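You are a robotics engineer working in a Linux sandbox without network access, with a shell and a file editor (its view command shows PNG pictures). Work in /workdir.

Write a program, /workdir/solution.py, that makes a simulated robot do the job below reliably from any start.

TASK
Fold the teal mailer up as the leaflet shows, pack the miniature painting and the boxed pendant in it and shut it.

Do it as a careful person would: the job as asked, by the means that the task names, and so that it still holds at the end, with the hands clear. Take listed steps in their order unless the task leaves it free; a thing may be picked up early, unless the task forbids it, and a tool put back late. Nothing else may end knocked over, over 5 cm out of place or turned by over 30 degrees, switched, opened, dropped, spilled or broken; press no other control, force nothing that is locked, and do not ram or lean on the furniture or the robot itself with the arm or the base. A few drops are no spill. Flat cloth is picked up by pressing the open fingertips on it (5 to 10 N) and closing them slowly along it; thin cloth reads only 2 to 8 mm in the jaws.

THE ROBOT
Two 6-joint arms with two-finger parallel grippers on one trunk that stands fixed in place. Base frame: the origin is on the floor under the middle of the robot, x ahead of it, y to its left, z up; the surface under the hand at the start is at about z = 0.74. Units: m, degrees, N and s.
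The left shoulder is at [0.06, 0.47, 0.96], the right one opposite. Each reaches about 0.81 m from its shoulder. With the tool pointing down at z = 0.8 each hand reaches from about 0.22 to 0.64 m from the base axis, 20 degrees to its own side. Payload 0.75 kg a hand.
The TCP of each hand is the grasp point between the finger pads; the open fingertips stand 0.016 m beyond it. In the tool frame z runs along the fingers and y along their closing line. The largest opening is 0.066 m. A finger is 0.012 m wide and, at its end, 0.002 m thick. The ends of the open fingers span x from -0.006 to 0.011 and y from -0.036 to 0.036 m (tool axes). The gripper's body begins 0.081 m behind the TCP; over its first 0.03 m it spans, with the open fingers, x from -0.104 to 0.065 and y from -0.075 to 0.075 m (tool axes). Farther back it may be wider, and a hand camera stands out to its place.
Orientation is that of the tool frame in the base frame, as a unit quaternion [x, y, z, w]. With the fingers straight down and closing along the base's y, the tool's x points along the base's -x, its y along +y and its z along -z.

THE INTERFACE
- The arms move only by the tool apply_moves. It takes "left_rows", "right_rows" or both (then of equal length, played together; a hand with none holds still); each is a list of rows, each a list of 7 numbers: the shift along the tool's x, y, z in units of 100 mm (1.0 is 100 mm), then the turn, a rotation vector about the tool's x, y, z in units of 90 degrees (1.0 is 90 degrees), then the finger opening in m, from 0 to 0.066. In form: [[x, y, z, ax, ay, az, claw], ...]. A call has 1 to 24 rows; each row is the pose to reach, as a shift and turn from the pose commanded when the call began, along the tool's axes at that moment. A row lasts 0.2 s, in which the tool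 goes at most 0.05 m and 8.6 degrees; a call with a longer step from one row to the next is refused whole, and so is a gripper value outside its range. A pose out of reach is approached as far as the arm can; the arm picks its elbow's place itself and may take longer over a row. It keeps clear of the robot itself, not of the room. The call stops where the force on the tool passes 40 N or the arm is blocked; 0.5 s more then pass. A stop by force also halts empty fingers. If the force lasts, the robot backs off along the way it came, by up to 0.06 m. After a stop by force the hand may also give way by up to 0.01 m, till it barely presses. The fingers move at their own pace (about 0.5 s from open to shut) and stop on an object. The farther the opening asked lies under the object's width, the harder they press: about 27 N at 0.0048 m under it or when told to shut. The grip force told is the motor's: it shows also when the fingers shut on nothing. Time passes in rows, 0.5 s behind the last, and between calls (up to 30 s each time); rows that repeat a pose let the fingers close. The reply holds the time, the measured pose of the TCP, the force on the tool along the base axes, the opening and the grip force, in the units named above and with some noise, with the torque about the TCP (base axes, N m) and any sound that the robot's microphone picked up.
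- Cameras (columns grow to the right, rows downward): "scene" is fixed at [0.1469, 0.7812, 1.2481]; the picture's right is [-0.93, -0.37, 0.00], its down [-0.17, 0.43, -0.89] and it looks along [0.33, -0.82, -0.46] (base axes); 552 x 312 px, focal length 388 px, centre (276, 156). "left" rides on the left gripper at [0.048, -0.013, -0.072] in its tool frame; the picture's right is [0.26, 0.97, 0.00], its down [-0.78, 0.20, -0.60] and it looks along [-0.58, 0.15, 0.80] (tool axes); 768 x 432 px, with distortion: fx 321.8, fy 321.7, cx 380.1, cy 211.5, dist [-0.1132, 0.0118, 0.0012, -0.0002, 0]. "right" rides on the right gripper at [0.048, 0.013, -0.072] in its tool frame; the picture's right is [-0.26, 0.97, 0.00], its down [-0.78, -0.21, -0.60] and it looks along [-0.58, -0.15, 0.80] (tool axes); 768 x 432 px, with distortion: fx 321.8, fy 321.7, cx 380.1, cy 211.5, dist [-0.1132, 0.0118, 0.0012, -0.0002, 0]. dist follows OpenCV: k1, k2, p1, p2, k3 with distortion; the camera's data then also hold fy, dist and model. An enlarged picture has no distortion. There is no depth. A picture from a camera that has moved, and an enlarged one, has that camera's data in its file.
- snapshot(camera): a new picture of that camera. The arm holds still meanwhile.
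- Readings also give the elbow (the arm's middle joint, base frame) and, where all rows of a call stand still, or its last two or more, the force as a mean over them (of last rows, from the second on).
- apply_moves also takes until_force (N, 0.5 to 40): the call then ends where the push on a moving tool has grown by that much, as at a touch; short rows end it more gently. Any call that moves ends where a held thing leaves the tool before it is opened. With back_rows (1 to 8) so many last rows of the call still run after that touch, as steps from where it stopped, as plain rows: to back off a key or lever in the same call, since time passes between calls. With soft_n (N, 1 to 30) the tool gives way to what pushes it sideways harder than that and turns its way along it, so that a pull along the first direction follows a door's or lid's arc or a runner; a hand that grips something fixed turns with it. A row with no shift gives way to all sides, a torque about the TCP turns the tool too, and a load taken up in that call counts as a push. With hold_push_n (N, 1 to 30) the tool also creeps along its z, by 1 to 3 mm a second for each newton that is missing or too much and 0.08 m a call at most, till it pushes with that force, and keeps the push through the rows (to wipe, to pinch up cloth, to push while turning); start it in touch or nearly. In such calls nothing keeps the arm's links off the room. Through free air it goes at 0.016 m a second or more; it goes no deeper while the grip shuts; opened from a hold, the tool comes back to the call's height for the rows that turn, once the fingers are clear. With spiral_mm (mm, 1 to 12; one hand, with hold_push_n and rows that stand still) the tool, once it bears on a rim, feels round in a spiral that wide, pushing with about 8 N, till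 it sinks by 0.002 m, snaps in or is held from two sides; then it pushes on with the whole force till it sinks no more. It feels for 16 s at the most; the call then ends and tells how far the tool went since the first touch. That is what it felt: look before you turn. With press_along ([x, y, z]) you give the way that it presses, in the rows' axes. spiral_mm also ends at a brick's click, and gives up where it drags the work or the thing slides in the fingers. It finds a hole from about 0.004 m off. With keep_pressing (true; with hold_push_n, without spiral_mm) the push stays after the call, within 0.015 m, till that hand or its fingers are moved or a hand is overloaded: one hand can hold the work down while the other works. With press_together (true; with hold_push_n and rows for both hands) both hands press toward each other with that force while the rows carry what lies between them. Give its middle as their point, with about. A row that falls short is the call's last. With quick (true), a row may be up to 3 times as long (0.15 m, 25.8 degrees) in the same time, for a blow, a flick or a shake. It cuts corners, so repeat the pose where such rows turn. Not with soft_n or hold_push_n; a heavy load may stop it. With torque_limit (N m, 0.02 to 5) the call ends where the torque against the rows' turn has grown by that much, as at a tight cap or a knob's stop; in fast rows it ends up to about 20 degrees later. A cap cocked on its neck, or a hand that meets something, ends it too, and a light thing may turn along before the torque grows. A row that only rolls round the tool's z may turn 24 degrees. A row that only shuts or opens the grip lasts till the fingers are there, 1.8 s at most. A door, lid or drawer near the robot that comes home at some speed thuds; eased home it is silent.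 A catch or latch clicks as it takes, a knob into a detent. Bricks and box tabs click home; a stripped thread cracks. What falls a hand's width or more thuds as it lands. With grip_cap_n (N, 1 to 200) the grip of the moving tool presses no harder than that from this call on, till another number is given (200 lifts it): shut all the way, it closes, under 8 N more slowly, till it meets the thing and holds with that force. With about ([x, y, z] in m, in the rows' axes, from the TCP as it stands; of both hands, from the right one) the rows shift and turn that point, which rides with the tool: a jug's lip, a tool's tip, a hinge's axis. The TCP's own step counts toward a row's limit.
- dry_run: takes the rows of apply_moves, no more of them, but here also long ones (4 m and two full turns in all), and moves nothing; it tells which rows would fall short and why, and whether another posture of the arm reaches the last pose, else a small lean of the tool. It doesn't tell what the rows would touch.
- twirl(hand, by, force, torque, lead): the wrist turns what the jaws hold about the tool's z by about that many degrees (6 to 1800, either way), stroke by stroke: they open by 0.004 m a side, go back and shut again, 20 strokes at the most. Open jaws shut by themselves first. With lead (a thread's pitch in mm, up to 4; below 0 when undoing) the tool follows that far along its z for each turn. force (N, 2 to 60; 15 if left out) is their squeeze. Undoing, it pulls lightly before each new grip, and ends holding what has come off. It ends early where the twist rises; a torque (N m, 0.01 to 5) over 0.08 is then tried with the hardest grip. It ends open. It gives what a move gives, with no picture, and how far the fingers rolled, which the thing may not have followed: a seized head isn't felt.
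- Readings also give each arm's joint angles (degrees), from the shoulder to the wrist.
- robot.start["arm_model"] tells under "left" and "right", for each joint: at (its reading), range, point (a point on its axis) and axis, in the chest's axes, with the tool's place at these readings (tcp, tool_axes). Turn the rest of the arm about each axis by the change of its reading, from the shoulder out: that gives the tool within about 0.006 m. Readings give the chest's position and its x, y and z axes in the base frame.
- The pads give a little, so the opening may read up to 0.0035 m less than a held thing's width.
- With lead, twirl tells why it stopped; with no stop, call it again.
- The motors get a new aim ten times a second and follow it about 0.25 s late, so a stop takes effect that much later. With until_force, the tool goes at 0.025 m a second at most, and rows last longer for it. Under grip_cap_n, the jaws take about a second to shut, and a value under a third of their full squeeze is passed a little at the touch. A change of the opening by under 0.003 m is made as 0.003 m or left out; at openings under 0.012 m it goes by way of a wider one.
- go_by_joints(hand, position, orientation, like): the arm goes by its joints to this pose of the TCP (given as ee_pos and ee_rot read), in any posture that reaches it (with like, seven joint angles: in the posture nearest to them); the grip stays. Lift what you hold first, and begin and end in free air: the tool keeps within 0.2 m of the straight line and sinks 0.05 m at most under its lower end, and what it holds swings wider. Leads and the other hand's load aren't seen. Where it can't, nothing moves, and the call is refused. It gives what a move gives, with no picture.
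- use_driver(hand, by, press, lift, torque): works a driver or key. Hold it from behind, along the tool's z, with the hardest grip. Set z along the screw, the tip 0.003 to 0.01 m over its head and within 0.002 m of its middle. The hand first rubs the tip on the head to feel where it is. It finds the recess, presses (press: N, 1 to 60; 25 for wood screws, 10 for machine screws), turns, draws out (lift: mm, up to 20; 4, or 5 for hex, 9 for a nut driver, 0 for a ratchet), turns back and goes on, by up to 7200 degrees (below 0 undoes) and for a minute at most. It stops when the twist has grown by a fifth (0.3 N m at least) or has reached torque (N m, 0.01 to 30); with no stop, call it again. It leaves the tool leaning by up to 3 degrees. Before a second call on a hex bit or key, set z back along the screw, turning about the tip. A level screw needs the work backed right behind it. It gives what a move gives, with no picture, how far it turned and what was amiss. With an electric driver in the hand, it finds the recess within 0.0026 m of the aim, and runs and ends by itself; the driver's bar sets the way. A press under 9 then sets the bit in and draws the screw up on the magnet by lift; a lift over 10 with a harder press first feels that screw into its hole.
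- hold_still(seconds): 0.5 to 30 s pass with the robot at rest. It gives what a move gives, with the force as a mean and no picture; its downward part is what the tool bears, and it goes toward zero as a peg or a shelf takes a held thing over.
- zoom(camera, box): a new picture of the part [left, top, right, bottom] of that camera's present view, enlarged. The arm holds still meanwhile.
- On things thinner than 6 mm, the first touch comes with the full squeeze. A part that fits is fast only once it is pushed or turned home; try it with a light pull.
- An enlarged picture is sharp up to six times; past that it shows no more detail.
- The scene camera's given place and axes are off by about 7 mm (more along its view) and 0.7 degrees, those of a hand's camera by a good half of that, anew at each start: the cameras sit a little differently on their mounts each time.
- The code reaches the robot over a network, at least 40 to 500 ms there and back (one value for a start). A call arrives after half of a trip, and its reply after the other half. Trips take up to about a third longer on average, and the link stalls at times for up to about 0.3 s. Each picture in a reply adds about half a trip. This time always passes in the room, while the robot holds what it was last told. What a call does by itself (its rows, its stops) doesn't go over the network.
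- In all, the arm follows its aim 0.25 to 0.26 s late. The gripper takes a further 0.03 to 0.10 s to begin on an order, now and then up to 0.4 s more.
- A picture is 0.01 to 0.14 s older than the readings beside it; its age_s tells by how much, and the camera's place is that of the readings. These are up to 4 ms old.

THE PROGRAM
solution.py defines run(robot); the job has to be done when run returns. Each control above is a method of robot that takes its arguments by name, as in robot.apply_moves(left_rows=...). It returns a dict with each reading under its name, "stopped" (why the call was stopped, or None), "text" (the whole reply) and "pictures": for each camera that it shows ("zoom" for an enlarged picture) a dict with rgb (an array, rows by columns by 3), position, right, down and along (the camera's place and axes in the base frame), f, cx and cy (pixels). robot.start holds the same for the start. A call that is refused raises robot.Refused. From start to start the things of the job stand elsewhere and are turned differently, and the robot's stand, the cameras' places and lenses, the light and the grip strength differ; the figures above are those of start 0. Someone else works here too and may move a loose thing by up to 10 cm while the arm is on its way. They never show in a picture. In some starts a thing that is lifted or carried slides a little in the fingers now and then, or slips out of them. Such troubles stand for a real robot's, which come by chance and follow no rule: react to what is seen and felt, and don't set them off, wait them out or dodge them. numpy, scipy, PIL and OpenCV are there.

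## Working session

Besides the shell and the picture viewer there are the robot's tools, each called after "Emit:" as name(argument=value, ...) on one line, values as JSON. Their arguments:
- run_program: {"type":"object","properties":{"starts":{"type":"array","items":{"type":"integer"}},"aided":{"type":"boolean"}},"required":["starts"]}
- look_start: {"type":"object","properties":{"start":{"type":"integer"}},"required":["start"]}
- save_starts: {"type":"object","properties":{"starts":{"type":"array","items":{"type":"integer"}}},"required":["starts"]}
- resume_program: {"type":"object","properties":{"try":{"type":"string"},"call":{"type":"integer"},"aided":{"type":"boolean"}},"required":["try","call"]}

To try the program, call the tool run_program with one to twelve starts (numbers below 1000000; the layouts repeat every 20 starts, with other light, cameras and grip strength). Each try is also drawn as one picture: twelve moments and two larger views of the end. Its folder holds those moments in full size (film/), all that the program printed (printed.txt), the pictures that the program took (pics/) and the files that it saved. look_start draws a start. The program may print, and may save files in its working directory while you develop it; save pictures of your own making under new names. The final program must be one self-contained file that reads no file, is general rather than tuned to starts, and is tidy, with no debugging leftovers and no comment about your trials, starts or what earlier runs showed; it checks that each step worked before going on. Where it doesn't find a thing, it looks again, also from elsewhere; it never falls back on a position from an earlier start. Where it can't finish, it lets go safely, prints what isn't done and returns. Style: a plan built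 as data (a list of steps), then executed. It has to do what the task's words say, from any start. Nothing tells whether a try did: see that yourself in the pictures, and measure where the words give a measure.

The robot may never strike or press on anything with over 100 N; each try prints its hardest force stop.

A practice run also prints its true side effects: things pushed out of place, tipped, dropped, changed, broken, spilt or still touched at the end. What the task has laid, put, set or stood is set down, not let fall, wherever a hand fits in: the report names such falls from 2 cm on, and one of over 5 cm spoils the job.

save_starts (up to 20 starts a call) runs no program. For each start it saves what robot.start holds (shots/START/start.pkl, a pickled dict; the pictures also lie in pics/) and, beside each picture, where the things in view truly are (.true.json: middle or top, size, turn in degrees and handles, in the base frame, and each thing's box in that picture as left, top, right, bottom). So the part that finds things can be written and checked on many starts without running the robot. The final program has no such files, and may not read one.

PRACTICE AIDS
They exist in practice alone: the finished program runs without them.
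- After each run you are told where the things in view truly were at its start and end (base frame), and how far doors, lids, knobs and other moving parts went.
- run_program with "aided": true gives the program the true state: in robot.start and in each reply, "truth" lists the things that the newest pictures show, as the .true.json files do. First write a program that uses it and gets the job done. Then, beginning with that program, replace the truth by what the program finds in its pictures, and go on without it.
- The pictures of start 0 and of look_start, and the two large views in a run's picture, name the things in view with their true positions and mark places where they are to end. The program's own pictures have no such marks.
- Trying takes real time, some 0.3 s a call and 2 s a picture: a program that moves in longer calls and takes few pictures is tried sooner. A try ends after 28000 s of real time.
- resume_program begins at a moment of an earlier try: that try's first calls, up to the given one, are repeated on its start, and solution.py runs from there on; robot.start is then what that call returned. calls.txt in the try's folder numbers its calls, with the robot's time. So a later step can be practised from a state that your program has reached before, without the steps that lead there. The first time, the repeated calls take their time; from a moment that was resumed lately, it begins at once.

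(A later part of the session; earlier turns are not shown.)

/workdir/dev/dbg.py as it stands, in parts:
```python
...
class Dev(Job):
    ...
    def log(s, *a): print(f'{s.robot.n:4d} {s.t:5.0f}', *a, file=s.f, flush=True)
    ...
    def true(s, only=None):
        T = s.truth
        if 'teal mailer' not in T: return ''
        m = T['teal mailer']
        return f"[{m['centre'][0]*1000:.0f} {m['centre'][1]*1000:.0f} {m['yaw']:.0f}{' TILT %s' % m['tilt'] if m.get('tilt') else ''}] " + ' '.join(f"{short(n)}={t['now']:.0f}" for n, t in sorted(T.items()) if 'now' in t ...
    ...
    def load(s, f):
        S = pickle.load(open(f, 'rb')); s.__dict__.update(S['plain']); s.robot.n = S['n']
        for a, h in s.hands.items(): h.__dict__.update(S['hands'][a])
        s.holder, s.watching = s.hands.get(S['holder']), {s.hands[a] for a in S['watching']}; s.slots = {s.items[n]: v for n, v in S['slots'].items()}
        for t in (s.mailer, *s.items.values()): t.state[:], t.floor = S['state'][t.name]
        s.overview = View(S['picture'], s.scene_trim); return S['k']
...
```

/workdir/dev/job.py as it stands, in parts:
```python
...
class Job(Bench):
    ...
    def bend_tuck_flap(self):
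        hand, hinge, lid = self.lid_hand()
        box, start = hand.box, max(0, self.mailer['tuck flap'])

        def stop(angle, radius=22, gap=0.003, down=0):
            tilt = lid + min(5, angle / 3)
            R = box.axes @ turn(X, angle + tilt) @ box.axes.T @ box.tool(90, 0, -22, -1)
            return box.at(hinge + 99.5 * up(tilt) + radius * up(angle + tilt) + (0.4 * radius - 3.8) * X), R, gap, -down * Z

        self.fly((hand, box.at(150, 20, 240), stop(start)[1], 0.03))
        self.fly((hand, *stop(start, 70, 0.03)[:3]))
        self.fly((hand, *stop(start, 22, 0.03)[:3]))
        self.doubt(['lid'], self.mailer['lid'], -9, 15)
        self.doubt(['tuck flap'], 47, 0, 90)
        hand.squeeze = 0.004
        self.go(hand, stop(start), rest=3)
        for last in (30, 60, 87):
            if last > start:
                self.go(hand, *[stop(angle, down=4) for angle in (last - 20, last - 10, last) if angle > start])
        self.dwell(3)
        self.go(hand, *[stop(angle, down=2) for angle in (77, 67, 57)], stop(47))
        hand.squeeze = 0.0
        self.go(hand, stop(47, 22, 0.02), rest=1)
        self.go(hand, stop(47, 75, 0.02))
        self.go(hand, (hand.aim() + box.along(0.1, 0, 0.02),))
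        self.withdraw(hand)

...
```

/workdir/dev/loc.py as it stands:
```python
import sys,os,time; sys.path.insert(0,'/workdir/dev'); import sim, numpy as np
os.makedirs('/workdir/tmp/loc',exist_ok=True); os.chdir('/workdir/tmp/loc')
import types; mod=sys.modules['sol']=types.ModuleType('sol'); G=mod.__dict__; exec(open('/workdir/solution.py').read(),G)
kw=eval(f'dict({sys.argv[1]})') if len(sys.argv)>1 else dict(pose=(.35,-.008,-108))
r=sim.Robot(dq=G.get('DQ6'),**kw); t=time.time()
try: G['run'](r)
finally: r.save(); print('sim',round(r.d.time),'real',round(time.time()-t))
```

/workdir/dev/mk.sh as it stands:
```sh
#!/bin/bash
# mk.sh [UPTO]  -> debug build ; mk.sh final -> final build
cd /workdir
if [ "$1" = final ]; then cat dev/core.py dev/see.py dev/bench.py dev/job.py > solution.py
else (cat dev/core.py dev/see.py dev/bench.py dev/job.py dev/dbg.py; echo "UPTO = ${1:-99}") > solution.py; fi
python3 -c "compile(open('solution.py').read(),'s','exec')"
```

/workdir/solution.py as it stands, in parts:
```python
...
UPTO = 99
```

```bash
cd /workdir; awk '/STEP 1 /{f=1} f{print; n++} n>48{exit}' tmp/loc/log.txt | cut -c1-150; awk '/STEP 26/{f=1} f{print; n++} n>14{exit}' tmp/loc/log.txt | cut -c1-150
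```

```text
   2     6 STEP 1 find the things True x1 [365 5 -94] bw=88 fw=88 lbe=90 lfe=90 liw=89 low=90 lwt=90 rbe=90 rfe=90 riw=89 row=90 rwt=90
   2     6 ACT fold the right lid wing
   4    14   mv  l [130. -40. 150.] e[-0.8  0.3  1.8] g50 [365 5 -94] 
   5    15   mv  l [  9. -24.  90.] e[ 0.2 -0.5 -2.4] g50 [365 5 -94] 
   6    16   mv  l [ 9. -3. 12.] e[ 1.4  0.7 -1.4] g50 [365 5 -94] 
   7    17   mv  l [ 9. -0.  3.] e[-1.  -0.2  1.8] g50 [365 5 -94] 
   8    19   mv  l [ 9. -0.  3.] e[-1.  -0.2  1.7] g50 f[  0.   0. -22.] [366 5 -94] 
  10    24   mv  r [169.  69. 125.] e[0.  0.3 0.6] g66 [366 5 -94] 
  11    25   mv  r [119.  69. 112.] e[-1.5 -1.6 -0.2] g66 [366 5 -94] 
  12    26   mv  r [121.  61. 112.] e[-3.8 -7.3  0.1] g19 f[-0. -3.  0.] [366 5 -94] bw=91
  13    27   mv  r [120.  41. 112.] e[-1.2 -2.3  0.5] g39 f[-1. -3.  0.] [366 5 -94] lwt=87 l=6 rlw=11 rwt=87
  14    28   mv  r [114.  28. 112.] e[2.5 3.3 1. ] g52 f[-2. -2.  0.] [366 5 -94] l=8 rlw=18
  15    29   mv  r [104.  19. 112.] e[4.3 5.2 1.3] g61 f[-2. -2.  0.] [366 5 -94] rlw=31
  16    30   mv  r [ 90.  13. 112.] e[ 8.1 13.2  1.4] g66 f[-3. -1.  0.] [366 5 -94] l=11 rlw=35
  17    30   mv  r [ 75.  12. 112.] e[12.7 22.4  1.9] g65 f[-3. -0.  0.] [366 5 -94] l=13 rlw=27
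  18    31   mv  r [ 60.  17. 112.] e[10.1 21.9  4.4] g46 f[-3.  0.  0.] [365 5 -94] l=16 rlw=16
  19    32   mv  r [ 47.  25. 112.] e[ 8.6 18.3  3.8] g34 f[-2.  0.  0.] [365 5 -94] 
  20    33   mv  r [ 24.  34. 112.] e[10.8 18.9  1.7] g23 [365 5 -94] l=12
  21    36   mv  r [ 26.  49. 112.] e[5.9 9.5 0. ] g7 [365 5 -94] l=4
  22    37   mv  r [ 28.  15. 112.] e[12.5 26.3  4.6] g65 [362 3 -96] l=16
  23    39   mv  r [ 58.  -2. 112.] e[ 9.8 29.  10. ] g65 [359 1 -98] 
  24    40   mv  r [140.  -2. 125.] e[1.5 2.1 0.8] g66 [359 0 -99] 
  26    48   mv  r [207. -31. 170.] e[ 0.8  0.6 -0.6] g66 [359 1 -99] 
  26    48 ACT fold the right lid wing
  28    57   mv  r [169.  62. 125.] e[0.1 0.6 1.4] g66 [359 1 -99] 
  29    58   mv  r [119.  62. 112.] e[-0.9 -1.3 -0. ] g66 [359 1 -99] 
  30    59   mv  r [121.  53. 112.] e[-3.6 -8.7 -1. ] g19 f[ 0. -3.  0.] [359 1 -99] 
  31    60   mv  r [120.  33. 112.] e[-1.4 -4.2 -0.4] g39 f[-1. -3.  0.] [359 1 -99] l=6 rlw=23
  32    61   mv  r [114.  21. 112.] e[ 1.  -0.1 -0.4] g52 f[-2. -2.  0.] [359 1 -99] rlw=34
  33    62   mv  r [104.  11. 112.] e[0.7 0.5 1. ] g61 f[-2. -2.  0.] [359 1 -99] l=4 rlw=55
  34    62   mv  r [ 90.   5. 112.] e[ 0.  -0.1  1. ] g66 f[-3. -1.  0.] [359 1 -99] rlw=77
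  35    63   mv  r [ 75.   4. 112.] e[0.1 0.9 1.7] g65 f[-3. -0.  0.] [359 1 -99] rlw=97
  36    64   mv  r [ 60.   9. 112.] e[ 2.1  3.3 -0.4] g46 f[-3. -0.  0.] [359 1 -99] rlw=117
  37    65   mv  r [ 47.  18. 112.] e[ 0.9  0.2 -0.6] g34 f[-2. -0.  0.] [359 1 -99] l=-2 rlw=135
  38    66   mv  r [ 24.  26. 112.] e[ 1.6  1.8 -1.4] g24 [359 1 -99] rlw=155
  39    68   mv  r [ 26.  42. 112.] e[-0.1  1.  -0.4] g8 [359 1 -99] rlw=175
  40    70   mv  r [ 28.   8. 112.] e[-0.5 -1.1  1.1] g66 [359 1 -99] l=-3 rlw=118
  41    72   mv  r [ 58.  -9. 112.] e[1.8 8.1 2.5] g66 [359 1 -99] rlw=104
  42    73   mv  r [140.  -9. 125.] e[ 1.   1.7 -0. ] g66 [359 1 -99] 
  44    83   mv  r [204.  -8. 170.] e[ 0.6  0.5 -1. ] g66 [359 1 -99] 
  44    83 STEP 23 fold the right lid wing True x2 [359 1 -99] bw=91 fw=88 lbe=90 lfe=90 liw=89 low=89 lwt=87 rbe=90 rfe=90 riw=89 rlw=104 row=89 rwt=
  44    83 ACT fold the left lid wing
  45    86   mv  l [130. -40. 150.] e[0.6 0.5 1.7] g50 [359 1 -99] 
  47    93   mv  l [191. -69. 170.] e[-0.  -0.5  0.3] g66 [359 1 -99] 
  48    97   mv  r [130. -40. 150.] e[-0.5 -0.4  1.3] g50 [359 1 -99] 
  49    98   mv  r [  9. -24.  90.] e[ 0.4  0.6 -2.1] g50 [359 1 -99] 
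  50    99   mv  r [ 9. -3. 12.] e[ 1.   1.3 -0.9] g50 [359 1 -99] 
  51   100   mv  r [9. 0. 3.] e[-0.9 -0.6  1.8] g50 [359 1 -99] 
  52   102   mv  r [9. 0. 3.] e[-0.9 -0.6  1.7] g50 f[  0.   0. -22.] [359 1 -99] 
  99   188 STEP 26 pack the boxed pendant True x1 [360 1 -99] bw=88 fw=88 lbe=90 lfe=90 liw=89 llw=104 low=90 lwt=90 rbe=90 rfe=90 riw=89 rlw=104 row=
  99   188 ACT bend the tuck flap
 100   191   mv  r [150.  20. 240.] e[-0.6 -0.9  2.5] g30 [360 1 -99] 
 101   192   mv  r [ 24.  57. 230.] e[-0.5 -0.3 -1.8] g30 [360 1 -99] 
 102   193   mv  r [  5.  56. 182.] e[ 0.8 -0.2 -2.7] g30 [360 1 -99] 
 103   194   mv  r [  5.  56. 182.] e[-0.1 -0.7 -2.3] g1 [358 3 -99] 
 104   196   mv  r [  5.  35. 178.] e[ 0.6 -2.4 -1.2] g2 f[ 0.  0. -4.] [401 -4 -99 TILT 13] bw=92 lwt=87 l=10 rwt=87 tf=9
 105   198   mv  r [  5.  27. 169.] e[-0.9 -4.8 -3.6] g1 f[ 0.  0. -4.] [467 -13 -98 TILT 41] l=15 tf=6
 106   199   mv  r [  5.  25. 159.] e[ 2.1  0.5 -8.6] g-1 f[ 0.  0. -4.] [526 -24 -98 TILT 74] l=5 tf=8
 108   204   mv  r [  5.  30. 173.] e[0.3 2.5 4.6] g3 [480 -19 -98 TILT 48] l=2
 109   205   mv  r [  5.  30. 173.] e[0.3 2.5 4.5] g20 [483 -19 -98 TILT 44] l=4
 110   206   mv  r [ 26. -11. 207.] e[-0.6 -0.9  3. ] g20 [500 -21 -98] 
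 111   207   mv  r [126. -11. 227.] e[0.4 1.1 1. ] g20 [500 -21 -98] 
 113   213   mv  r [205.  -9. 170.] e[0.1 0.8 0.5] g66 [500 -21 -98] 
 113   213 ACT bend the tuck flap
```

```bash
cd /workdir; sed -n '/def wing(/,$p' dev/s4_ok046.py | cut -c1-260
```

```text
    def wing(self, side):
        B = self.box; B.m = side; H = self.hands[side]; G = self.hands[-side]; N = ['lid']; self.see()
        self.fly((H, B.at(230, 0, 170)))
        R = B.tool(0, 0, -17, 1); G.finger = 0
        self.fly((G, B.at(-130, -40, 150), R, 0.05)); self.fly((G, B.at(-9, -24, 90))); self.fly((G, B.at(-9, -3, 12)))
        self.go(G, (B.at(-9, 0, 3),), speed=0.005); self.go(G, (None, None, None, [0, 0, -24]), rest=1); self.holder = G; self.rep(G, 'hold', N); self.chk('hold'); self.see()
        yl = 51.6 + 58.8 * cos(B.angle['back wall']) + 52 * cos(B.angle['back wall'] + B.angle['lid'])
        R = B.tool(90, 0, -72, 1); H.finger = -int(np.sign(R[:, 1] @ B.along(0, 1, 0)))
        def stop(a, f=3., r=44):
            out = np.array([sin(a), cos(a), 0]); flex = np.interp(a, [0, 15, 90, 120], [0, -7, 0, 2]) * f / 3
            p = np.array([77.2 + r * cos(a), yl + flex - r * sin(a) + np.interp(a, [0, 20, 60, 90], [4, 2, 2, 0]), 112]) + 1.5 * out
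            return B.at(p), R, min(OPEN, (yl + np.interp(a, [90, 120], [25, 4]) - p[1]) / 1000), -B.along(out * [1, a < 90, 1]) * f
        self.fly((H, B.at(170, yl + 14, 125), R, OPEN)); self.fly((H, B.at(119, yl + 14, 112))); self.chk('at')
        for a in (0, 15, 35, 55, 75, 95, 115, 135): self.braced(H, stop(a), speed=0.008); self.rep(H, a, N)
        self.chk('135', 1)
        gap = 3 + 52 * sin(23)
        self.go(H, (B.at(24, yl + 2 - gap, 112), None, gap / 1000), speed=0.008); self.rep(H, 'pinched', N)
        self.go(H, (B.at(26, yl - 6, 112), None, 0.007), speed=0.005, rest=6); self.rep(H, 'pinched', N); self.chk('pinched', 1)
        self.go(H, (B.at(26, yl - 26, 112), None, .04), (B.at(28, yl - 40, 112), None, OPEN), speed=0.006); self.go(H, (B.at(58, yl - 57, 112),), speed=0.006); self.rep(H, 'free', N)
        self.go(H, (B.at(130, yl - 57, 125),)); self.rep(H, 'off', N); self.chk('off')
        self.go(G, (None,), (B.at(-9, -24, 90),), (B.at(-60, -50, 150),)); self.holder = None; self.chk('out')
    def pack(self, side, name, x):
        B = self.box; B.m = 1; H = self.hands[side]; H.finger = 0; self.see(); t = self.truth[name]
        self.fly((self.hands[-side], B.at(-230 * side, -10, 170)))
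        R = B.tool(0, 0, -19, 1); c = np.array([*t['centre'][:2], TABLE + .006])
        options = [yawed(t['yaw'] - B.yaw + k) @ R for k in (0, 180)]
        P = min(options, key=lambda P: abs(inverse(side, c - P @ TIP, P)[5] - inverse(side, B.at(x, 0, 30), R)[5]))
        self.fly((H, c + [0, 0, .1], P, OPEN)); self.fly((H, c + [0, 0, .03])); self.go(H, (c,), speed=0.008)
        H.squeeze = 0.008; self.go(H, (None, None, 0.051), rest=2); self.rep(H, 'grip', ['x']); self.chk('grip')
        self.go(H, (c + [0, 0, .09],), speed=0.02); self.fly((H, B.at(x * 2 + 60 * side, -70, 110), R)); self.fly((H, B.at(x, -30, 95))); self.fly((H, B.at(x, -4, 78))); self.chk('over')
        self.go(H, (B.at(x, -3, 50),), (B.at(x, 3, 20),), speed=0.015); self.go(H, (B.at(x, 3, 9),), speed=0.004, rest=1); self.rep(H, 'down', ['x']); self.chk('down', 1)
        H.squeeze = 0; self.go(H, (None, None, 0.058), rest=2)
        self.go(H, (B.at(x, 0, 35),), (B.at(x, -25, 95),), (B.at(x + 60 * side, -50, 140),), speed=0.02); self.chk('out'); t = self.truth[name]; print(B.local(np.array(t['centre'])), t['yaw'] - B.yaw)
    def track(self, H, stops, N, gain=0.7, speed=0.008):
        extra = np.zeros(3)
        for tag, (p, R, gap, push) in stops:
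            self.braced(H, (p, R, gap, push + extra), speed=speed, share=.4); self.rep(H, tag, N); extra = np.clip(extra + gain * H.missing_push(), -4, 4)
            if np.linalg.norm(H.tip() - H.aim()) > .016: raise Trouble('blocked')
    def tuck(self, side):
        B = self.box; B.m = side; H, G = self.hands[side], self.hands[-side]; self.see(); N = ['lid', 'tuck']
        R = B.tool(180, 45, 5, 1); G.finger = H.finger = 0; P = B.tool(90, 0, -22, -1)
        self.fly((G, B.at(-200, -10, 110), R, OPEN), (H, B.at(150, 20, 250), P, .03)); self.see()
        bw, lid = B.angle['back wall'], B.angle['back wall'] + B.angle['lid']
        hinge = np.array([0, 51.6 + 58.8 * cos(bw), 1.5 + 58.8 * sin(bw)])
        def stop(a, r, gap, down=0):
            tilt = lid - 90 + min(5, a / 3); T = turn([1, 0, 0], a + tilt)
            return B.at(hinge + turn([1, 0, 0], tilt) @ [0, 0, 99.5] + T @ [5 + (r - 22) * .4, 0, r]), B.axes @ T @ B.axes.T @ P, gap, np.array([0, 0, -down])
        self.fly((H, *stop(0, 75, .03)[:3])); self.fly((H, *stop(0, 22, .03)[:3])); self.chk('at')
        H.squeeze = 0.004; self.go(H, stop(0, 22, .003), rest=3); self.rep(H, 'grip', N)
        for b in (30, 60, 87): self.go(H, *[stop(a, 22, .003, 4) for a in (b - 20, b - 10, b)]); self.rep(H, b, N)
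        self.chk('rolled', 1); self.dwell(3)
        self.go(H, *[stop(a, 22, .003, 2) for a in (77, 67, 57)], stop(47, 22, .003)); H.squeeze = 0
        self.go(H, stop(47, 22, .02), rest=1); self.go(H, stop(47, 75, .02)); self.rep(H, 'off', N); self.chk('off')
    def wedge(self, a, t, lean, slack=0, f=0, r=44):
        B = self.box; bw = B.angle['back wall']; hinge = np.array([2, 51.6 + 58.8 * cos(bw), 1.5 + 58.8 * sin(bw)])
        u = lambda a: np.array([0, -sin(a), cos(a)]); n = lambda a: np.array([0, cos(a), sin(a)])
        arm = r * u(a + t) + 1.5 * n(a + t); gap = (1.5 - arm @ n(a)) / cos(a - lean)
        return B.at(hinge + 99.5 * u(a) + arm), B.tool(90, -lean, -15, -1), min(OPEN, (gap + slack) / 1000), B.along(0, np.interp(a, [5, 19], [.15, -.05]), -1) * f
    def tuck2(self, side):
        B = self.box; B.m = side; H = self.hands[side]; self.see(); N = ['lid', 'tuck']; a0, t0 = B.angle['back wall'] + B.angle['lid'] - 90, B.angle['tuck flap']
        p, R, *_ = self.wedge(a0, t0, 0); H.finger = -int(np.sign(R[:, 1] @ B.along(0, 1, 0)))
        self.fly((H, p + B.along(0.01, 0, .05), R, OPEN)); self.fly((H, p + [0, 0, .008])); self.chk('at')
        self.track(H, [(k[:2], self.wedge(*k)) for k in ((2, 60, 0, 30, 1.5), (3, 80, 0, 15, 4), (5, 98, 0, 4, 5), (8, 108, 2, 0, 5))], N)
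    def shut(self, side):
        B = self.box; B.m = side; H = self.hands[side]; N = ['lid', 'tuck']; bw = B.angle['back wall']; hinge = np.array([2, 51.6 + 58.8 * cos(bw), 1.5 + 58.8 * sin(bw)])
        u = lambda a: np.array([0, -sin(a), cos(a)]); n = lambda a: np.array([0, cos(a), sin(a)])
        self.track(H, [(k[:2], self.wedge(*k)) for k in ((16, 107, 6, 0, 5), (25, 106, 10, 0, 5), (35, 106, 15, 0, 5), (45, 107, 20, 0, 5), (54, 108, 25, 0, 5, 43), (60, 108, 27, 0, 5, 42), (68, 108, 27, 0, 5, 39))], N); self.chk('entry', 1); self.snap('entry'
        p = H.aim() - H.finger * H.goal[1][:, 1] * H.gap; H.finger *= -1; s0 = (B.local(p) - hinge) @ u(68)
        on = lambda a, s, lean, f: (B.at(hinge + s * u(a) + 1.5 * n(a)), B.tool(90, -lean, -15, -1), OPEN, -B.along(n(a)) * f)
        self.track(H, [(k[0], on(*k)) for k in ((70, s0, 20, 3),)], N, speed=0.005)
        self.track(H, [(k[0], on(*k)) for k in ((77, s0, 8, 4), (85, s0, 4, 5), (90, s0, 2, 6))], N, speed=0.005)
        self.go(H, on(91, s0, 2, 10)); self.dwell(5); self.rep(H, 'pressed', N)
        self.chk('shut', 1); self.go(H, (None,), (H.aim() + [0, 0, .08],), speed=0.01); self.dwell(3); self.rep(H, 'off')
PLAN = [('drag', 0.355, 0.0, -90), ('front1',), ('front2',), ('back1',), ('back2',), ('back3',),
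        ('ear', 1, 0), ('ear', 1, 1), ('hold', -1), ('ear', -1, 0), ('ear', -1, 1), ('straighten', -1, 1), ('straighten', -1, 0), ('side1', -1), ('side2', -1), ('side3', -1), ('seat', -1),
        ('hold', 1), ('side1', 1), ('side2', 1), ('side3', 1), ('seat', 1), ('wing', 1), ('wing', -1), ('pack', -1, 'miniature painting', -31), ('pack', 1, 'boxed pendant', 31), ('tuck', 1), ('tuck2', 1), ('shut', 1)]
UPTO = 29
def run(robot):
    w = Work(robot)
    try:
        if LOCAL and os.environ.get('FROM'): w.done = int(os.environ['FROM']); w.see(); exec(os.environ.get('PRE', ''))
        for i, (name, *args) in enumerate(PLAN[:int(os.environ.get('TO', UPTO))]):
            if i >= w.done: getattr(w, name)(*args); i < 22 or w.snap(f'{i + 1}'); w.mark(i + 1)
    except Trouble as e: print('TROUBLE', e); w.mark(99)
```

```bash
cd /workdir; sed -i 's/stop(angle, down=4) for angle in (last/stop(angle, down=7) for angle in (last/; s/stop(angle, down=2) for angle in (77/stop(angle, down=4) for angle in (77/; s/self.go(hand, stop(start), rest=3)/self.go(hand, stop(start), rest=3)\n        self.go(hand, stop(start, down=7))/' dev/job.py; dev/mk.sh; (FROM=26 python3 dev/loc.py "pose=(.365,.005,-94),items=((.38,.36,-70),(.38,-.36,-100)),angles={'front wall':88,'back wall':88,'ear':89,'outer wall':90,'wall top':90,'inner wall':89,'wing':94}" 2>&1 | cut -c1-330); awk '/STEP 1 /{f=1} f{print; n++} n>48{exit}' tmp/loc/log.txt | cut -c1-130
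```

```text
1 {'flat': array([355.,   0., -90.]), 'home': array([355.,   0., -90.])}
1 find the things True x1 [365 5 -94] bw=88 fw=88 lbe=90 lfe=90 liw=89 llw=94 low=90 lwt=90 rbe=90 rfe=90 riw=89 rlw=94 row=90 rwt=90
     touch [] near [] 
27 bend the tuck flap False x4 [495 4 -92] bw=92 fw=88 lbe=90 lfe=90 liw=89 llw=94 low=90 lwt=87 l=5 rbe=90 rfe=90 riw=89 rlw=94 row=90 rwt=87
     touch ['r:tuck flap', 'r:lid'] near ['right cam|tuck flap 12'] {'r q5': 179.83, 'r q3': 179.65}
step 27, 89 s, real 8 s; bend the tuck flap: the right hand cannot reach [ 0.5 -0.   1. ] | bend the tuck flap: the right hand cannot reach [ 0.5 -0.   1. ] | bend the tuck flap: the right hand cannot reach [ 0.5 -0.   1. ] | bend the tuck flap x4 False
sim 89 real 8
   2     6 STEP 1 find the things True x1 [365 5 -94] bw=88 fw=88 lbe=90 lfe=90 liw=89 llw=94 low=90 lwt=90 rbe=90 rfe=90 riw=89 r
   2     6 ACT bend the tuck flap
   3     9   mv  r [150.  20. 240.] e[-0.5 -0.5  1.6] g30 [365 5 -94] 
   4    10   mv  r [ 24.  59. 230.] e[-0.6 -0.3 -2.3] g30 [365 5 -94] 
   5    11   mv  r [  5.  57. 182.] e[ 1.1  0.1 -2.6] g30 [365 5 -94] 
   6    12   mv  r [  5.  57. 182.] e[-1.2 -1.1 -1.6] g0 [366 9 -94 TILT 3] bw=86
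   7    13   mv  r [  5.  57. 182.] e[  0.4  -1.8 -10.2] g2 f[ 0.  0. -7.] [364 5 -94] bw=88
   8    15   mv  r [  5.  36. 178.] e[ 1.8 -3.2 -5.7] g1 f[ 0.  0. -7.] [404 1 -94 TILT 13] bw=92 lwt=87 l=11 rwt=87 tf=7
   9    17   mv  r [  5.  28. 170.] e[-0.  -4.6 -7.6] g3 f[ 0.  0. -7.] [469 -1 -93 TILT 37] l=20 tf=4
  10    18   mv  r [  5.  26. 160.] e[  3.4   0.6 -12.5] g3 f[ 0.  0. -7.] [539 -8 -92 TILT 78] l=6
  12    23   mv  r [  5.  31. 174.] e[0.5 2.8 5.6] g2 [482 3 -92 TILT 44] 
  13    24   mv  r [  5.  31. 174.] e[0.5 2.8 5.6] g20 [484 4 -92 TILT 41] 
  14    25   mv  r [ 26. -10. 208.] e[-0.6 -0.6  3.2] g20 [498 4 -92 TILT 9] 
  15    26   mv  r [126. -10. 228.] e[0.6 1.1 1.1] g20 [495 4 -92] 
  17    32   mv  r [208. -31. 170.] e[0.1 0.5 0.6] g66 [495 4 -92] 
  17    32 ACT bend the tuck flap
  18    35   mv  r [150.  20. 240.] e[-0.8 -0.3  0.9] g30 [495 4 -92] 
  18    35 TROUBLE bend the tuck flap: the right hand cannot reach [ 0.5 -0.   1. ]
  19    36   mv  r [149.  20. 241.] e[-0.   0.1  0.2] g60 [495 4 -92] 
  20    38   mv  r [176.  12. 305.] e[1.3 0.1 3.2] g60 [495 4 -92] 
  22    47   mv  r [ 208. -169.  170.] e[ 0.3  0.4 -0. ] g66 [495 4 -92] 
  22    47 ACT bend the tuck flap
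  24    56   mv  r [150.  20. 240.] e[1.4 1.2 0.2] g30 [495 4 -92] 
  24    56 TROUBLE bend the tuck flap: the right hand cannot reach [ 0.5 -0.   1. ]
  25    57   mv  r [151.  21. 240.] e[-0.1 -0.   0. ] g60 [495 4 -92] 
  26    59   mv  r [178.  13. 305.] e[-0.5 -1.1  3.1] g60 [495 4 -92] 
  28    68   mv  r [ 208. -169.  170.] e[-0.4 -0.6 -0.1] g66 [495 4 -92] 
  28    68 ACT bend the tuck flap
  30    77   mv  r [150.  20. 240.] e[1.  0.8 0.2] g30 [495 4 -92] 
  30    77 TROUBLE bend the tuck flap: the right hand cannot reach [ 0.5 -0.   1. ]
  31    78   mv  r [151.  21. 240.] e[-0.1 -0.   0. ] g60 [495 4 -92] 
  32    80   mv  r [177.  13. 305.] e[-0.6 -1.2  3.1] g60 [495 4 -92] 
  34    89   mv  r [ 208. -169.  170.] e[-0.5 -0.6 -0.1] g66 [495 4 -92] 
  34    89 STEP 27 bend the tuck flap False x4 [495 4 -92] bw=92 fw=88 lbe=90 lfe=90 liw=89 llw=94 low=90 lwt=87 l=5 rbe=90 rfe=90
```

```bash
cd /workdir; cut -c1-175 runs/046_start6/printed.txt | head -40
```

```text
NOTE ['taken']
NOTE ['taken']
   grip aim [  5.  54. 182.] err [ 0.3 -0.6 -0.8] g 2 push [0. 0. 0.] felt [ 2. -1.  4.] [368.  -1.] y-94 t0 llw=94 rlw=94
   30 aim [  5.  33. 178.] err [-0.3 -4.3  0.4] g 2 push [ 0.  0. -4.] felt [-7.  3.  3.] [369.  -1.] y-95 t0 llw=94 l=7 rlw=94 tf=24
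   60 aim [  5.  25. 169.] err [-2.3 -2.   0.2] g 2 push [ 0.  0. -4.] felt [ 0. -2.  8.] [373.   0.] y-95 t0 llw=94 l=7 rlw=94 tf=56
   87 aim [  5.  23. 159.] err [-2.3 -1.2 -0.5] g 2 push [ 0.  0. -4.] felt [ 6. -2.  7.] [373.   0.] y-95 t0 llw=94 l=6 rlw=94 tf=84
   off aim [ 26. -13. 207.] err [-1.2 -1.3 -0.4] g 20 push [0. 0. 0.] felt [-9.  2. -3.] [372.  -2.] y-96 t0 llw=94 rlw=94 tf=47
== step 27 done, call 360, t 643 [372.  -2.] y-96 t0 bw=90 fw=90 lbe=89 lfe=89 liw=87 llw=94 low=90 lwt=92 rbe=89 rfe=89 riw=88 rlw=94 row=90 rwt=92 tf=47
   (2, 60) aim [  2.  10. 182.] err [-0.2  0.8  1.2] g 66 push [ 0.   0.2 -1.5] felt [-12.  10.   2.] [372.  -2.] y-96 t0 llw=94 l=4 rlw=94 tf=56
   (3, 80) aim [  2.   3. 167.] err [-0.5  0.2 -0.7] g 59 push [ 0.2  0.3 -4.5] felt [-9.  7.  2.] [372.  -2.] y-96 t0 llw=94 l=7 rlw=94 tf=77
   (5, 98) aim [  2.  -1. 151.] err [-0.5 -0.6 -0.4] g 49 push [ 1.   0.1 -4.9] felt [-12.   8.   3.] [372.  -2.] y-96 t0 llw=94 l=9 rlw=94 tf=96
   (8, 108) aim [  2.  -3. 141.] err [-0.1 -1.2 -0.5] g 43 push [ 1.4 -0.2 -4.6] felt [-9.  4.  3.] [372.  -2.] y-96 t0 llw=94 l=12 rlw=94 tf=109
== step 28 done, call 369, t 654 [372.  -2.] y-96 t0 bw=91 fw=90 lbe=89 lfe=89 liw=87 llw=94 low=90 lwt=92 l=12 rbe=90 rfe=89 riw=88 rlw=94 row=90 rwt=92 tf=109
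   (16, 107) aim [  2. -14. 133.] err [ 0.9  1.9 -1.6] g 44 push [ 0. -0. -5.] felt [-10.   7.   3.] [372.  -2.] y-96 t0 llw=94 l=13 rlw=94 tf=114
   (25, 106) aim [  2. -25. 123.] err [0.8 2.5 0.5] g 47 push [ 0.7 -0.9 -3.9] felt [-10.   6.   1.] [372.  -2.] y-96 t0 llw=94 l=20 rlw=94 tf=112
   (35, 106) aim [  2. -35. 109.] err [ 0.2 -0.7 -0.3] g 47 push [ 0.7 -1.3 -4.1] felt [-8.  4.  3.] [372.  -2.] y-96 t0 llw=94 l=33 rlw=94 tf=109
   (45, 107) aim [  2. -41.  93.] err [-0.9 -3.1  1.3] g 47 push [ 0.3 -1.  -4.2] felt [-1.  1.  5.] [372.  -2.] y-96 t0 llw=94 l=44 rlw=94 tf=107
   (54, 108) aim [  2. -44.  78.] err [-3.8 -4.4 -2.9] g 47 push [-1.   0.1 -5.7] felt [-1. -1.  8.] [374.  -2.] y-96 t0 llw=94 l=58 rlw=94 tf=105
   (60, 108) aim [  2. -45.  69.] err [-3.8 -1.8  3. ] g 49 push [ 3.7 -1.2 -1.6] felt [-2. -2. 16.] [375.  -2.] y-96 t0 llw=94 l=58 rlw=94 tf=106
   (68, 108) aim [  2. -45.  59.] err [-0.7 -1.4 -2.3] g 51 push [ 4.2 -1.5 -2.3] felt [-2. -0.  6.] [377.  -2.] y-96 t0 llw=94 l=71 rlw=94 tf=103
   70 aim [ 2.  0. 80.] err [ 0.4  3.8 -3.1] g 66 push [-0.  -1.  -2.8] felt [ 1.  1. -1.] [375.  -5.] y-94 t0 llw=94 l=73 rlw=94 tf=102
   77 aim [ 2. -2. 74.] err [-0.3  3.5 -0.9] g 66 push [-0.  -0.9 -3.9] felt [ 9. -3.  5.] [374.  -4.] y-94 t0 llw=94 l=78 rlw=94 tf=100
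   85 aim [ 2. -3. 67.] err [ 0.1  2.2 -1.4] g 66 push [ 3.  -2.6 -2.6] felt [ 6. -2.  4.] [373.  -4.] y-94 t0 llw=94 l=87 rlw=94 tf=93
   90 aim [ 2. -4. 62.] err [ 0.8  0.6 -0.9] g 66 push [ 4.4 -3.5 -2. ] felt [ 7. -3.  5.] [373.  -4.] y-94 t0 llw=94 l=91 rlw=94 tf=88
   pressed aim [ 2. -4. 61.] err [-0.6  1.7 -0.2] g 66 push [  0.    0.2 -10. ] felt [ 9. -5. 15.] [373.  -3.] y-94 t0 llw=94 l=92 rlw=94 tf=88
   off aim [  2.  -4. 141.] err [-0.   3.8  1.1] g 66 push [0. 0. 0.] felt [-3.  1. -5.] [374.  -3.] y-94 t0 bw=91 fw=89 lbe=89 lfe=89 liw=87 llw=94 low=90 lwt=92 l=92 rbe=90 
== step 29 done, call 390, t 682 [374.  -3.] y-94 t0 bw=91 fw=89 lbe=89 lfe=89 liw=87 llw=94 low=90 lwt=92 l=92 rbe=90 rfe=89 riw=88 rlw=94 row=90 rwt=91 tf=88
```

```bash
cd /workdir; sed -i 's/down=7/down=5.5/g; s/stop(angle, down=4) for angle in (77/stop(angle, down=3) for angle in (77/' dev/job.py; dev/mk.sh; (FROM=27 python3 dev/loc.py "pose=(.365,.005,-94),items=((.38,.36,-70),(.38,-.36,-100)),angles={'front wall':88,'back wall':88,'ear':89,'outer wall':90,'wall top':90,'inner wall':89,'wing':94,'tuck flap':47}" 2>&1 | cut -c1-330); awk '/STEP 1 /{f=1} f{print; n++} n>24{exit}' tmp/loc/log.txt | cut -c1-130; python3 - <<'E'
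import json,glob
for s in range(20):
    T=json.load(open(glob.glob(f'/workdir/shots/{s}/pics/*scene.true.json')[0]))
    T=T if isinstance(T,list) else T.get('things',T)
    d={t['name']:t for t in T}
    print(s,[(round(d[n]['centre'][0],3),round(d[n]['centre'][1],3),round(d[n]['yaw'])) if n in d else None for n in ('teal mailer','miniature painting','boxed pendant')])
E
```

```text
1 {'flat': array([355.,   0., -90.]), 'home': array([355.,   0., -90.])}
1 find the things True x1 [365 5 -94] bw=88 fw=88 lbe=90 lfe=90 liw=89 llw=94 low=90 lwt=90 rbe=90 rfe=90 riw=89 rlw=94 row=90 rwt=90 tf=47
     touch [] near [] 
28 shut the lid False x4 [463 -4 -92] bw=92 fw=88 lbe=90 lfe=90 liw=89 llw=94 low=90 lwt=87 l=47 rbe=90 rfe=90 riw=89 rlw=94 row=90 rwt=87 tf=55
     touch ['r:tuck flap', 'r:lid'] near [] 
step 28, 116 s, real 13 s; shut the lid x4 False
sim 116 real 13
   2     6 STEP 1 find the things True x1 [365 5 -94] bw=88 fw=88 lbe=90 lfe=90 liw=89 llw=94 low=90 lwt=90 rbe=90 rfe=90 riw=89 r
   2     6 ACT shut the lid
   3     9   mv  r [132.  25. 242.] e[-0.6 -0.7  0.7] g66 [365 5 -94] 
   4    11   mv  r [ 12.  25. 242.] e[-0.8 -0.9 -1.6] g66 [365 5 -94] 
   5    11   mv  r [  2.  25. 200.] e[ 0.9  0.9 -1.4] g66 [365 5 -94] 
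   6    12   mv  r [  2.  15. 183.] e[1.4 1.8 3.9] g66 f[ 0.  0. -2.] [365 5 -94] bw=91 l=2 tf=50
   7    13   mv  r [  2.   7. 168.] e[1.5 1.9 2.4] g60 f[-1.  1. -6.] [365 5 -94] l=7 tf=66
   8    14   mv  r [  2.   4. 152.] e[-0.9 -2.   3.7] g50 f[-3.  2. -8.] [368 7 -94] l=12 tf=85
   9    15   mv  r [  2.   1. 142.] e[-1.5 -1.2  4.3] g44 f[-4.  2. -9.] [368 7 -94] l=15 tf=99
  10    16   mv  r [  2. -12. 133.] e[-2.6 -6.6  4.7] g45 f[ 0. -0. -5.] [371 8 -94] lwt=87 l=26 rwt=87 tf=88
  11    17   mv  r [  2. -23. 123.] e[-1.3 -3.3 -0.5] g46 f[-2.  2. -8.] [384 6 -94] l=38 tf=80
  12    18   mv  r [  2. -33. 109.] e[ 0.8  0.8 -0.7] g47 f[-2.  2. -8.] [391 4 -94] l=46 tf=76
  13    19   mv  r [  2. -39.  92.] e[1.  0.8 0.1] g49 f[-2.  2. -8.] [392 4 -93] l=55 tf=73
  14    20   mv  r [  2. -42.  78.] e[ 1.5  0.6 -4.5] g49 f[-3.  2. -8.] [396 3 -93] l=66 tf=65
  15    21   mv  r [  2. -43.  69.] e[ 1.4  0.8 -1.8] g50 f[-1.  1. -5.] [396 3 -93] l=69
  16    21   mv  r [  2. -43.  59.] e[ 0.3  0.5 -0.2] g52 f[-1.  1. -4.] [398 4 -93] l=75 tf=58
  17    22   mv  r [ 2.  2. 80.] e[ 0.6  1.2 -1.1] g66 f[-0. -1. -3.] [398 4 -93 TILT 3] l=77 tf=55
  18    23   mv  r [ 2. -0. 74.] e[ 0.6  1.5 -0.3] g66 f[ 0. -1. -4.] [398 4 -93 TILT 4] l=82
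  19    24   mv  r [ 2. -1. 67.] e[0.5 4.5 1.9] g66 f[ 0. -1. -5.] [398 4 -93 TILT 2] fw=91 l=85 tf=53
  20    25   mv  r [ 2. -2. 62.] e[0.5 7.2 5.5] g66 f[ 1. -1. -6.] [398 4 -93] tf=50
  21    25   mv  r [ 2. -2. 61.] e[0.6 7.2 6.2] g66 f[ -0.   0. -10.] [398 4 -93] tf=47
  23    33   mv  r [  2.  -2. 141.] e[1.4 4.6 5.8] g66 [389 2 -94] fw=88 l=47 tf=55
  24    36   mv  r [208. -31. 170.] e[0.4 0.5 0.5] g66 [389 2 -94] 
  24    36 ACT shut the lid
  25    40   mv  r [132. -68. 167.] e[-0.4 -0.2  1.7] g66 [389 2 -94] 
0 [(0.357, -0.114, -26), (0.338, 0.28, -59), (0.349, -0.319, -107)]
1 [(0.361, 0.066, -61), (0.398, 0.318, -85), (0.401, -0.309, -57)]
2 [(0.333, 0.111, -152), (0.349, 0.415, -75), (0.291, -0.186, -80)]
3 [(0.352, 0.011, -60), (0.356, 0.311, -101), (0.378, -0.273, -114)]
4 [(0.333, 0.064, -120), (0.298, 0.366, -100), (0.301, -0.199, -90)]
5 [(0.317, -0.062, -113), (0.298, 0.199, -126), (0.282, -0.429, -66)]
6 [(0.35, -0.008, -108), (0.365, 0.304, -84), (0.338, -0.267, -91)]
7 [(0.408, 0.014, -128), (0.395, 0.228, -114), (0.431, -0.381, -100)]
8 [(0.364, 0.039, -42), (0.34, 0.313, -116), (0.35, -0.303, -60)]
9 [(0.411, -0.153, -110), (0.462, 0.229, -60), (0.402, -0.389, -125)]
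10 [(0.296, -0.008, -97), (0.332, 0.334, -101), (0.293, -0.285, -85)]
11 [(0.343, 0.042, -62), (0.379, 0.271, -76), (0.388, -0.368, -126)]
12 [(0.339, -0.051, -74), (0.37, 0.269, -58), (0.374, -0.337, -118)]
13 [(0.329, -0.018, -59), (0.327, 0.28, -91), (0.285, -0.382, -101)]
14 [(0.388, 0.093, -28), (0.324, 0.375, -91), (0.356, -0.238, -117)]
15 [(0.371, 0.002, -114), (0.406, 0.273, -76), (0.386, -0.361, -99)]
16 [(0.339, -0.044, -128), (0.355, 0.323, -122), (0.34, -0.306, -120)]
17 [(0.461, 0.16, -57), (0.513, 0.411, -79), (0.481, -0.19, -57)]
18 [(0.396, -0.177, -100), (0.389, 0.216, -91), (0.338, -0.437, -67)]
19 [(0.341, -0.128, -63), (0.376, 0.237, -84), (0.34, -0.381, -93)]
```

```bash
cd /workdir; r(){ echo "== $1"; ROOM="$3" TO=${4:-4} python3 dev/loc.py "$2" 2>&1 | grep -v "^1 find\|touch \[\] near \[\]" | cut -c1-250; }; 
r 0 "pose=(.357,-.114,-26),items=((.338,.28,-59),(.349,-.319,-107))" ".68-x"
r 2 "pose=(.333,.111,-152),items=((.349,.415,-75),(.291,-.186,-80))" "np.maximum(.575+.33*y-x,-y-.13)" 8
r 14 "pose=(.388,.093,-28),items=((.324,.375,-91),(.356,-.238,-117))" ".68-x"
r 17 "pose=(.461,.16,-57),items=((.513,.411,-79),(.481,-.19,-57))" ".78-x"
r 18 "pose=(.396,-.177,-100),items=((.389,.216,-91),(.338,-.437,-67))" ".7-x"
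```

```text
== 0
1 {'flat': array([355.,   0., -90.]), 'home': array([355.,   0., -90.])}
2 move the miniature painting out of the way True x1 [563 -118 -26] 
     touch ['l:miniature painting'] near [] {'l q5': 177.05, 'l q3': 174.76}
3 move the boxed pendant out of the way True x0 [563 -118 -26] 
4 lay the mailer straight True x3 [360 -2 -88] 
     touch ['r:right front ear', 'l:left outer wall', 'r:front wall', 'r:right outer wall'] near [] {'l q5': 170.49, 'r -q4': -16.13}
step 4, 96 s, real 22 s; lay the mailer straight x3 True
sim 96 real 22
== 2
-1 {'flat': array([320. ,  40. , -67.1]), 'home': array([355.,   0., -90.])}
2 move the miniature painting out of the way True x0 [17835 946 -7 TILT 147] 
3 move the boxed pendant out of the way True x1 [76548 3730 -91 TILT 82] 
     touch ['r:boxed pendant'] near [] 
4 lay the mailer straight False x6 [76548 3730 -91 TILT 82] 
step 4, 27 s, real 2 s; lay the mailer straight: the left hand cannot reach [76.5  3.8  0.8] | lay the mailer straight: the left hand cannot reach [76.5  3.8  0.8] | lay the mailer straight: the left hand cannot reach [76.5  3.8  0.8] | lay the maile
sim 27 real 2
== 14
1 {'flat': array([355.,   0., -90.]), 'home': array([355.,   0., -90.])}
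2 move the miniature painting out of the way True x0 [388 93 -28] 
3 move the boxed pendant out of the way True x1 [388 93 -28] 
     touch ['r:boxed pendant'] near [] 
4 lay the mailer straight True x3 [359 -1 -89] 
     touch ['r:right front ear', 'l:lid', 'r:right outer wall', 'l:left outer wall'] near [] 
step 4, 92 s, real 22 s; lay the mailer straight x3 True
sim 92 real 22
== 17
1 {'flat': array([355.,   0., -90.]), 'home': array([355.,   0., -90.])}
2 move the miniature painting out of the way True x0 [461 160 -57] 
3 move the boxed pendant out of the way True x1 [461 160 -57] 
     touch ['r:boxed pendant'] near [] 
4 lay the mailer straight True x3 [358 0 -89] 
     touch ['r:right front ear', 'l:left outer wall', 'r:table', 'r:right outer wall'] near [] {'l -q4': -15.91}
step 4, 94 s, real 21 s; lay the mailer straight x3 True
sim 94 real 21
== 18
1 {'flat': array([355.,   0., -90.]), 'home': array([355.,   0., -90.])}
2 move the miniature painting out of the way True x1 [396 -177 -100] 
     touch ['l:miniature painting'] near [] 
3 move the boxed pendant out of the way True x0 [396 -177 -100] 
4 lay the mailer straight True x2 [356 -2 -90] 
     touch ['r:right outer wall', 'l:left outer wall', 'l:left front ear'] near [] {'r -q4': -13.84}
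step 4, 73 s, real 18 s; 
sim 73 real 18
```

```bash
cd /workdir
dev/mk.sh
```

```text
(no output)
```

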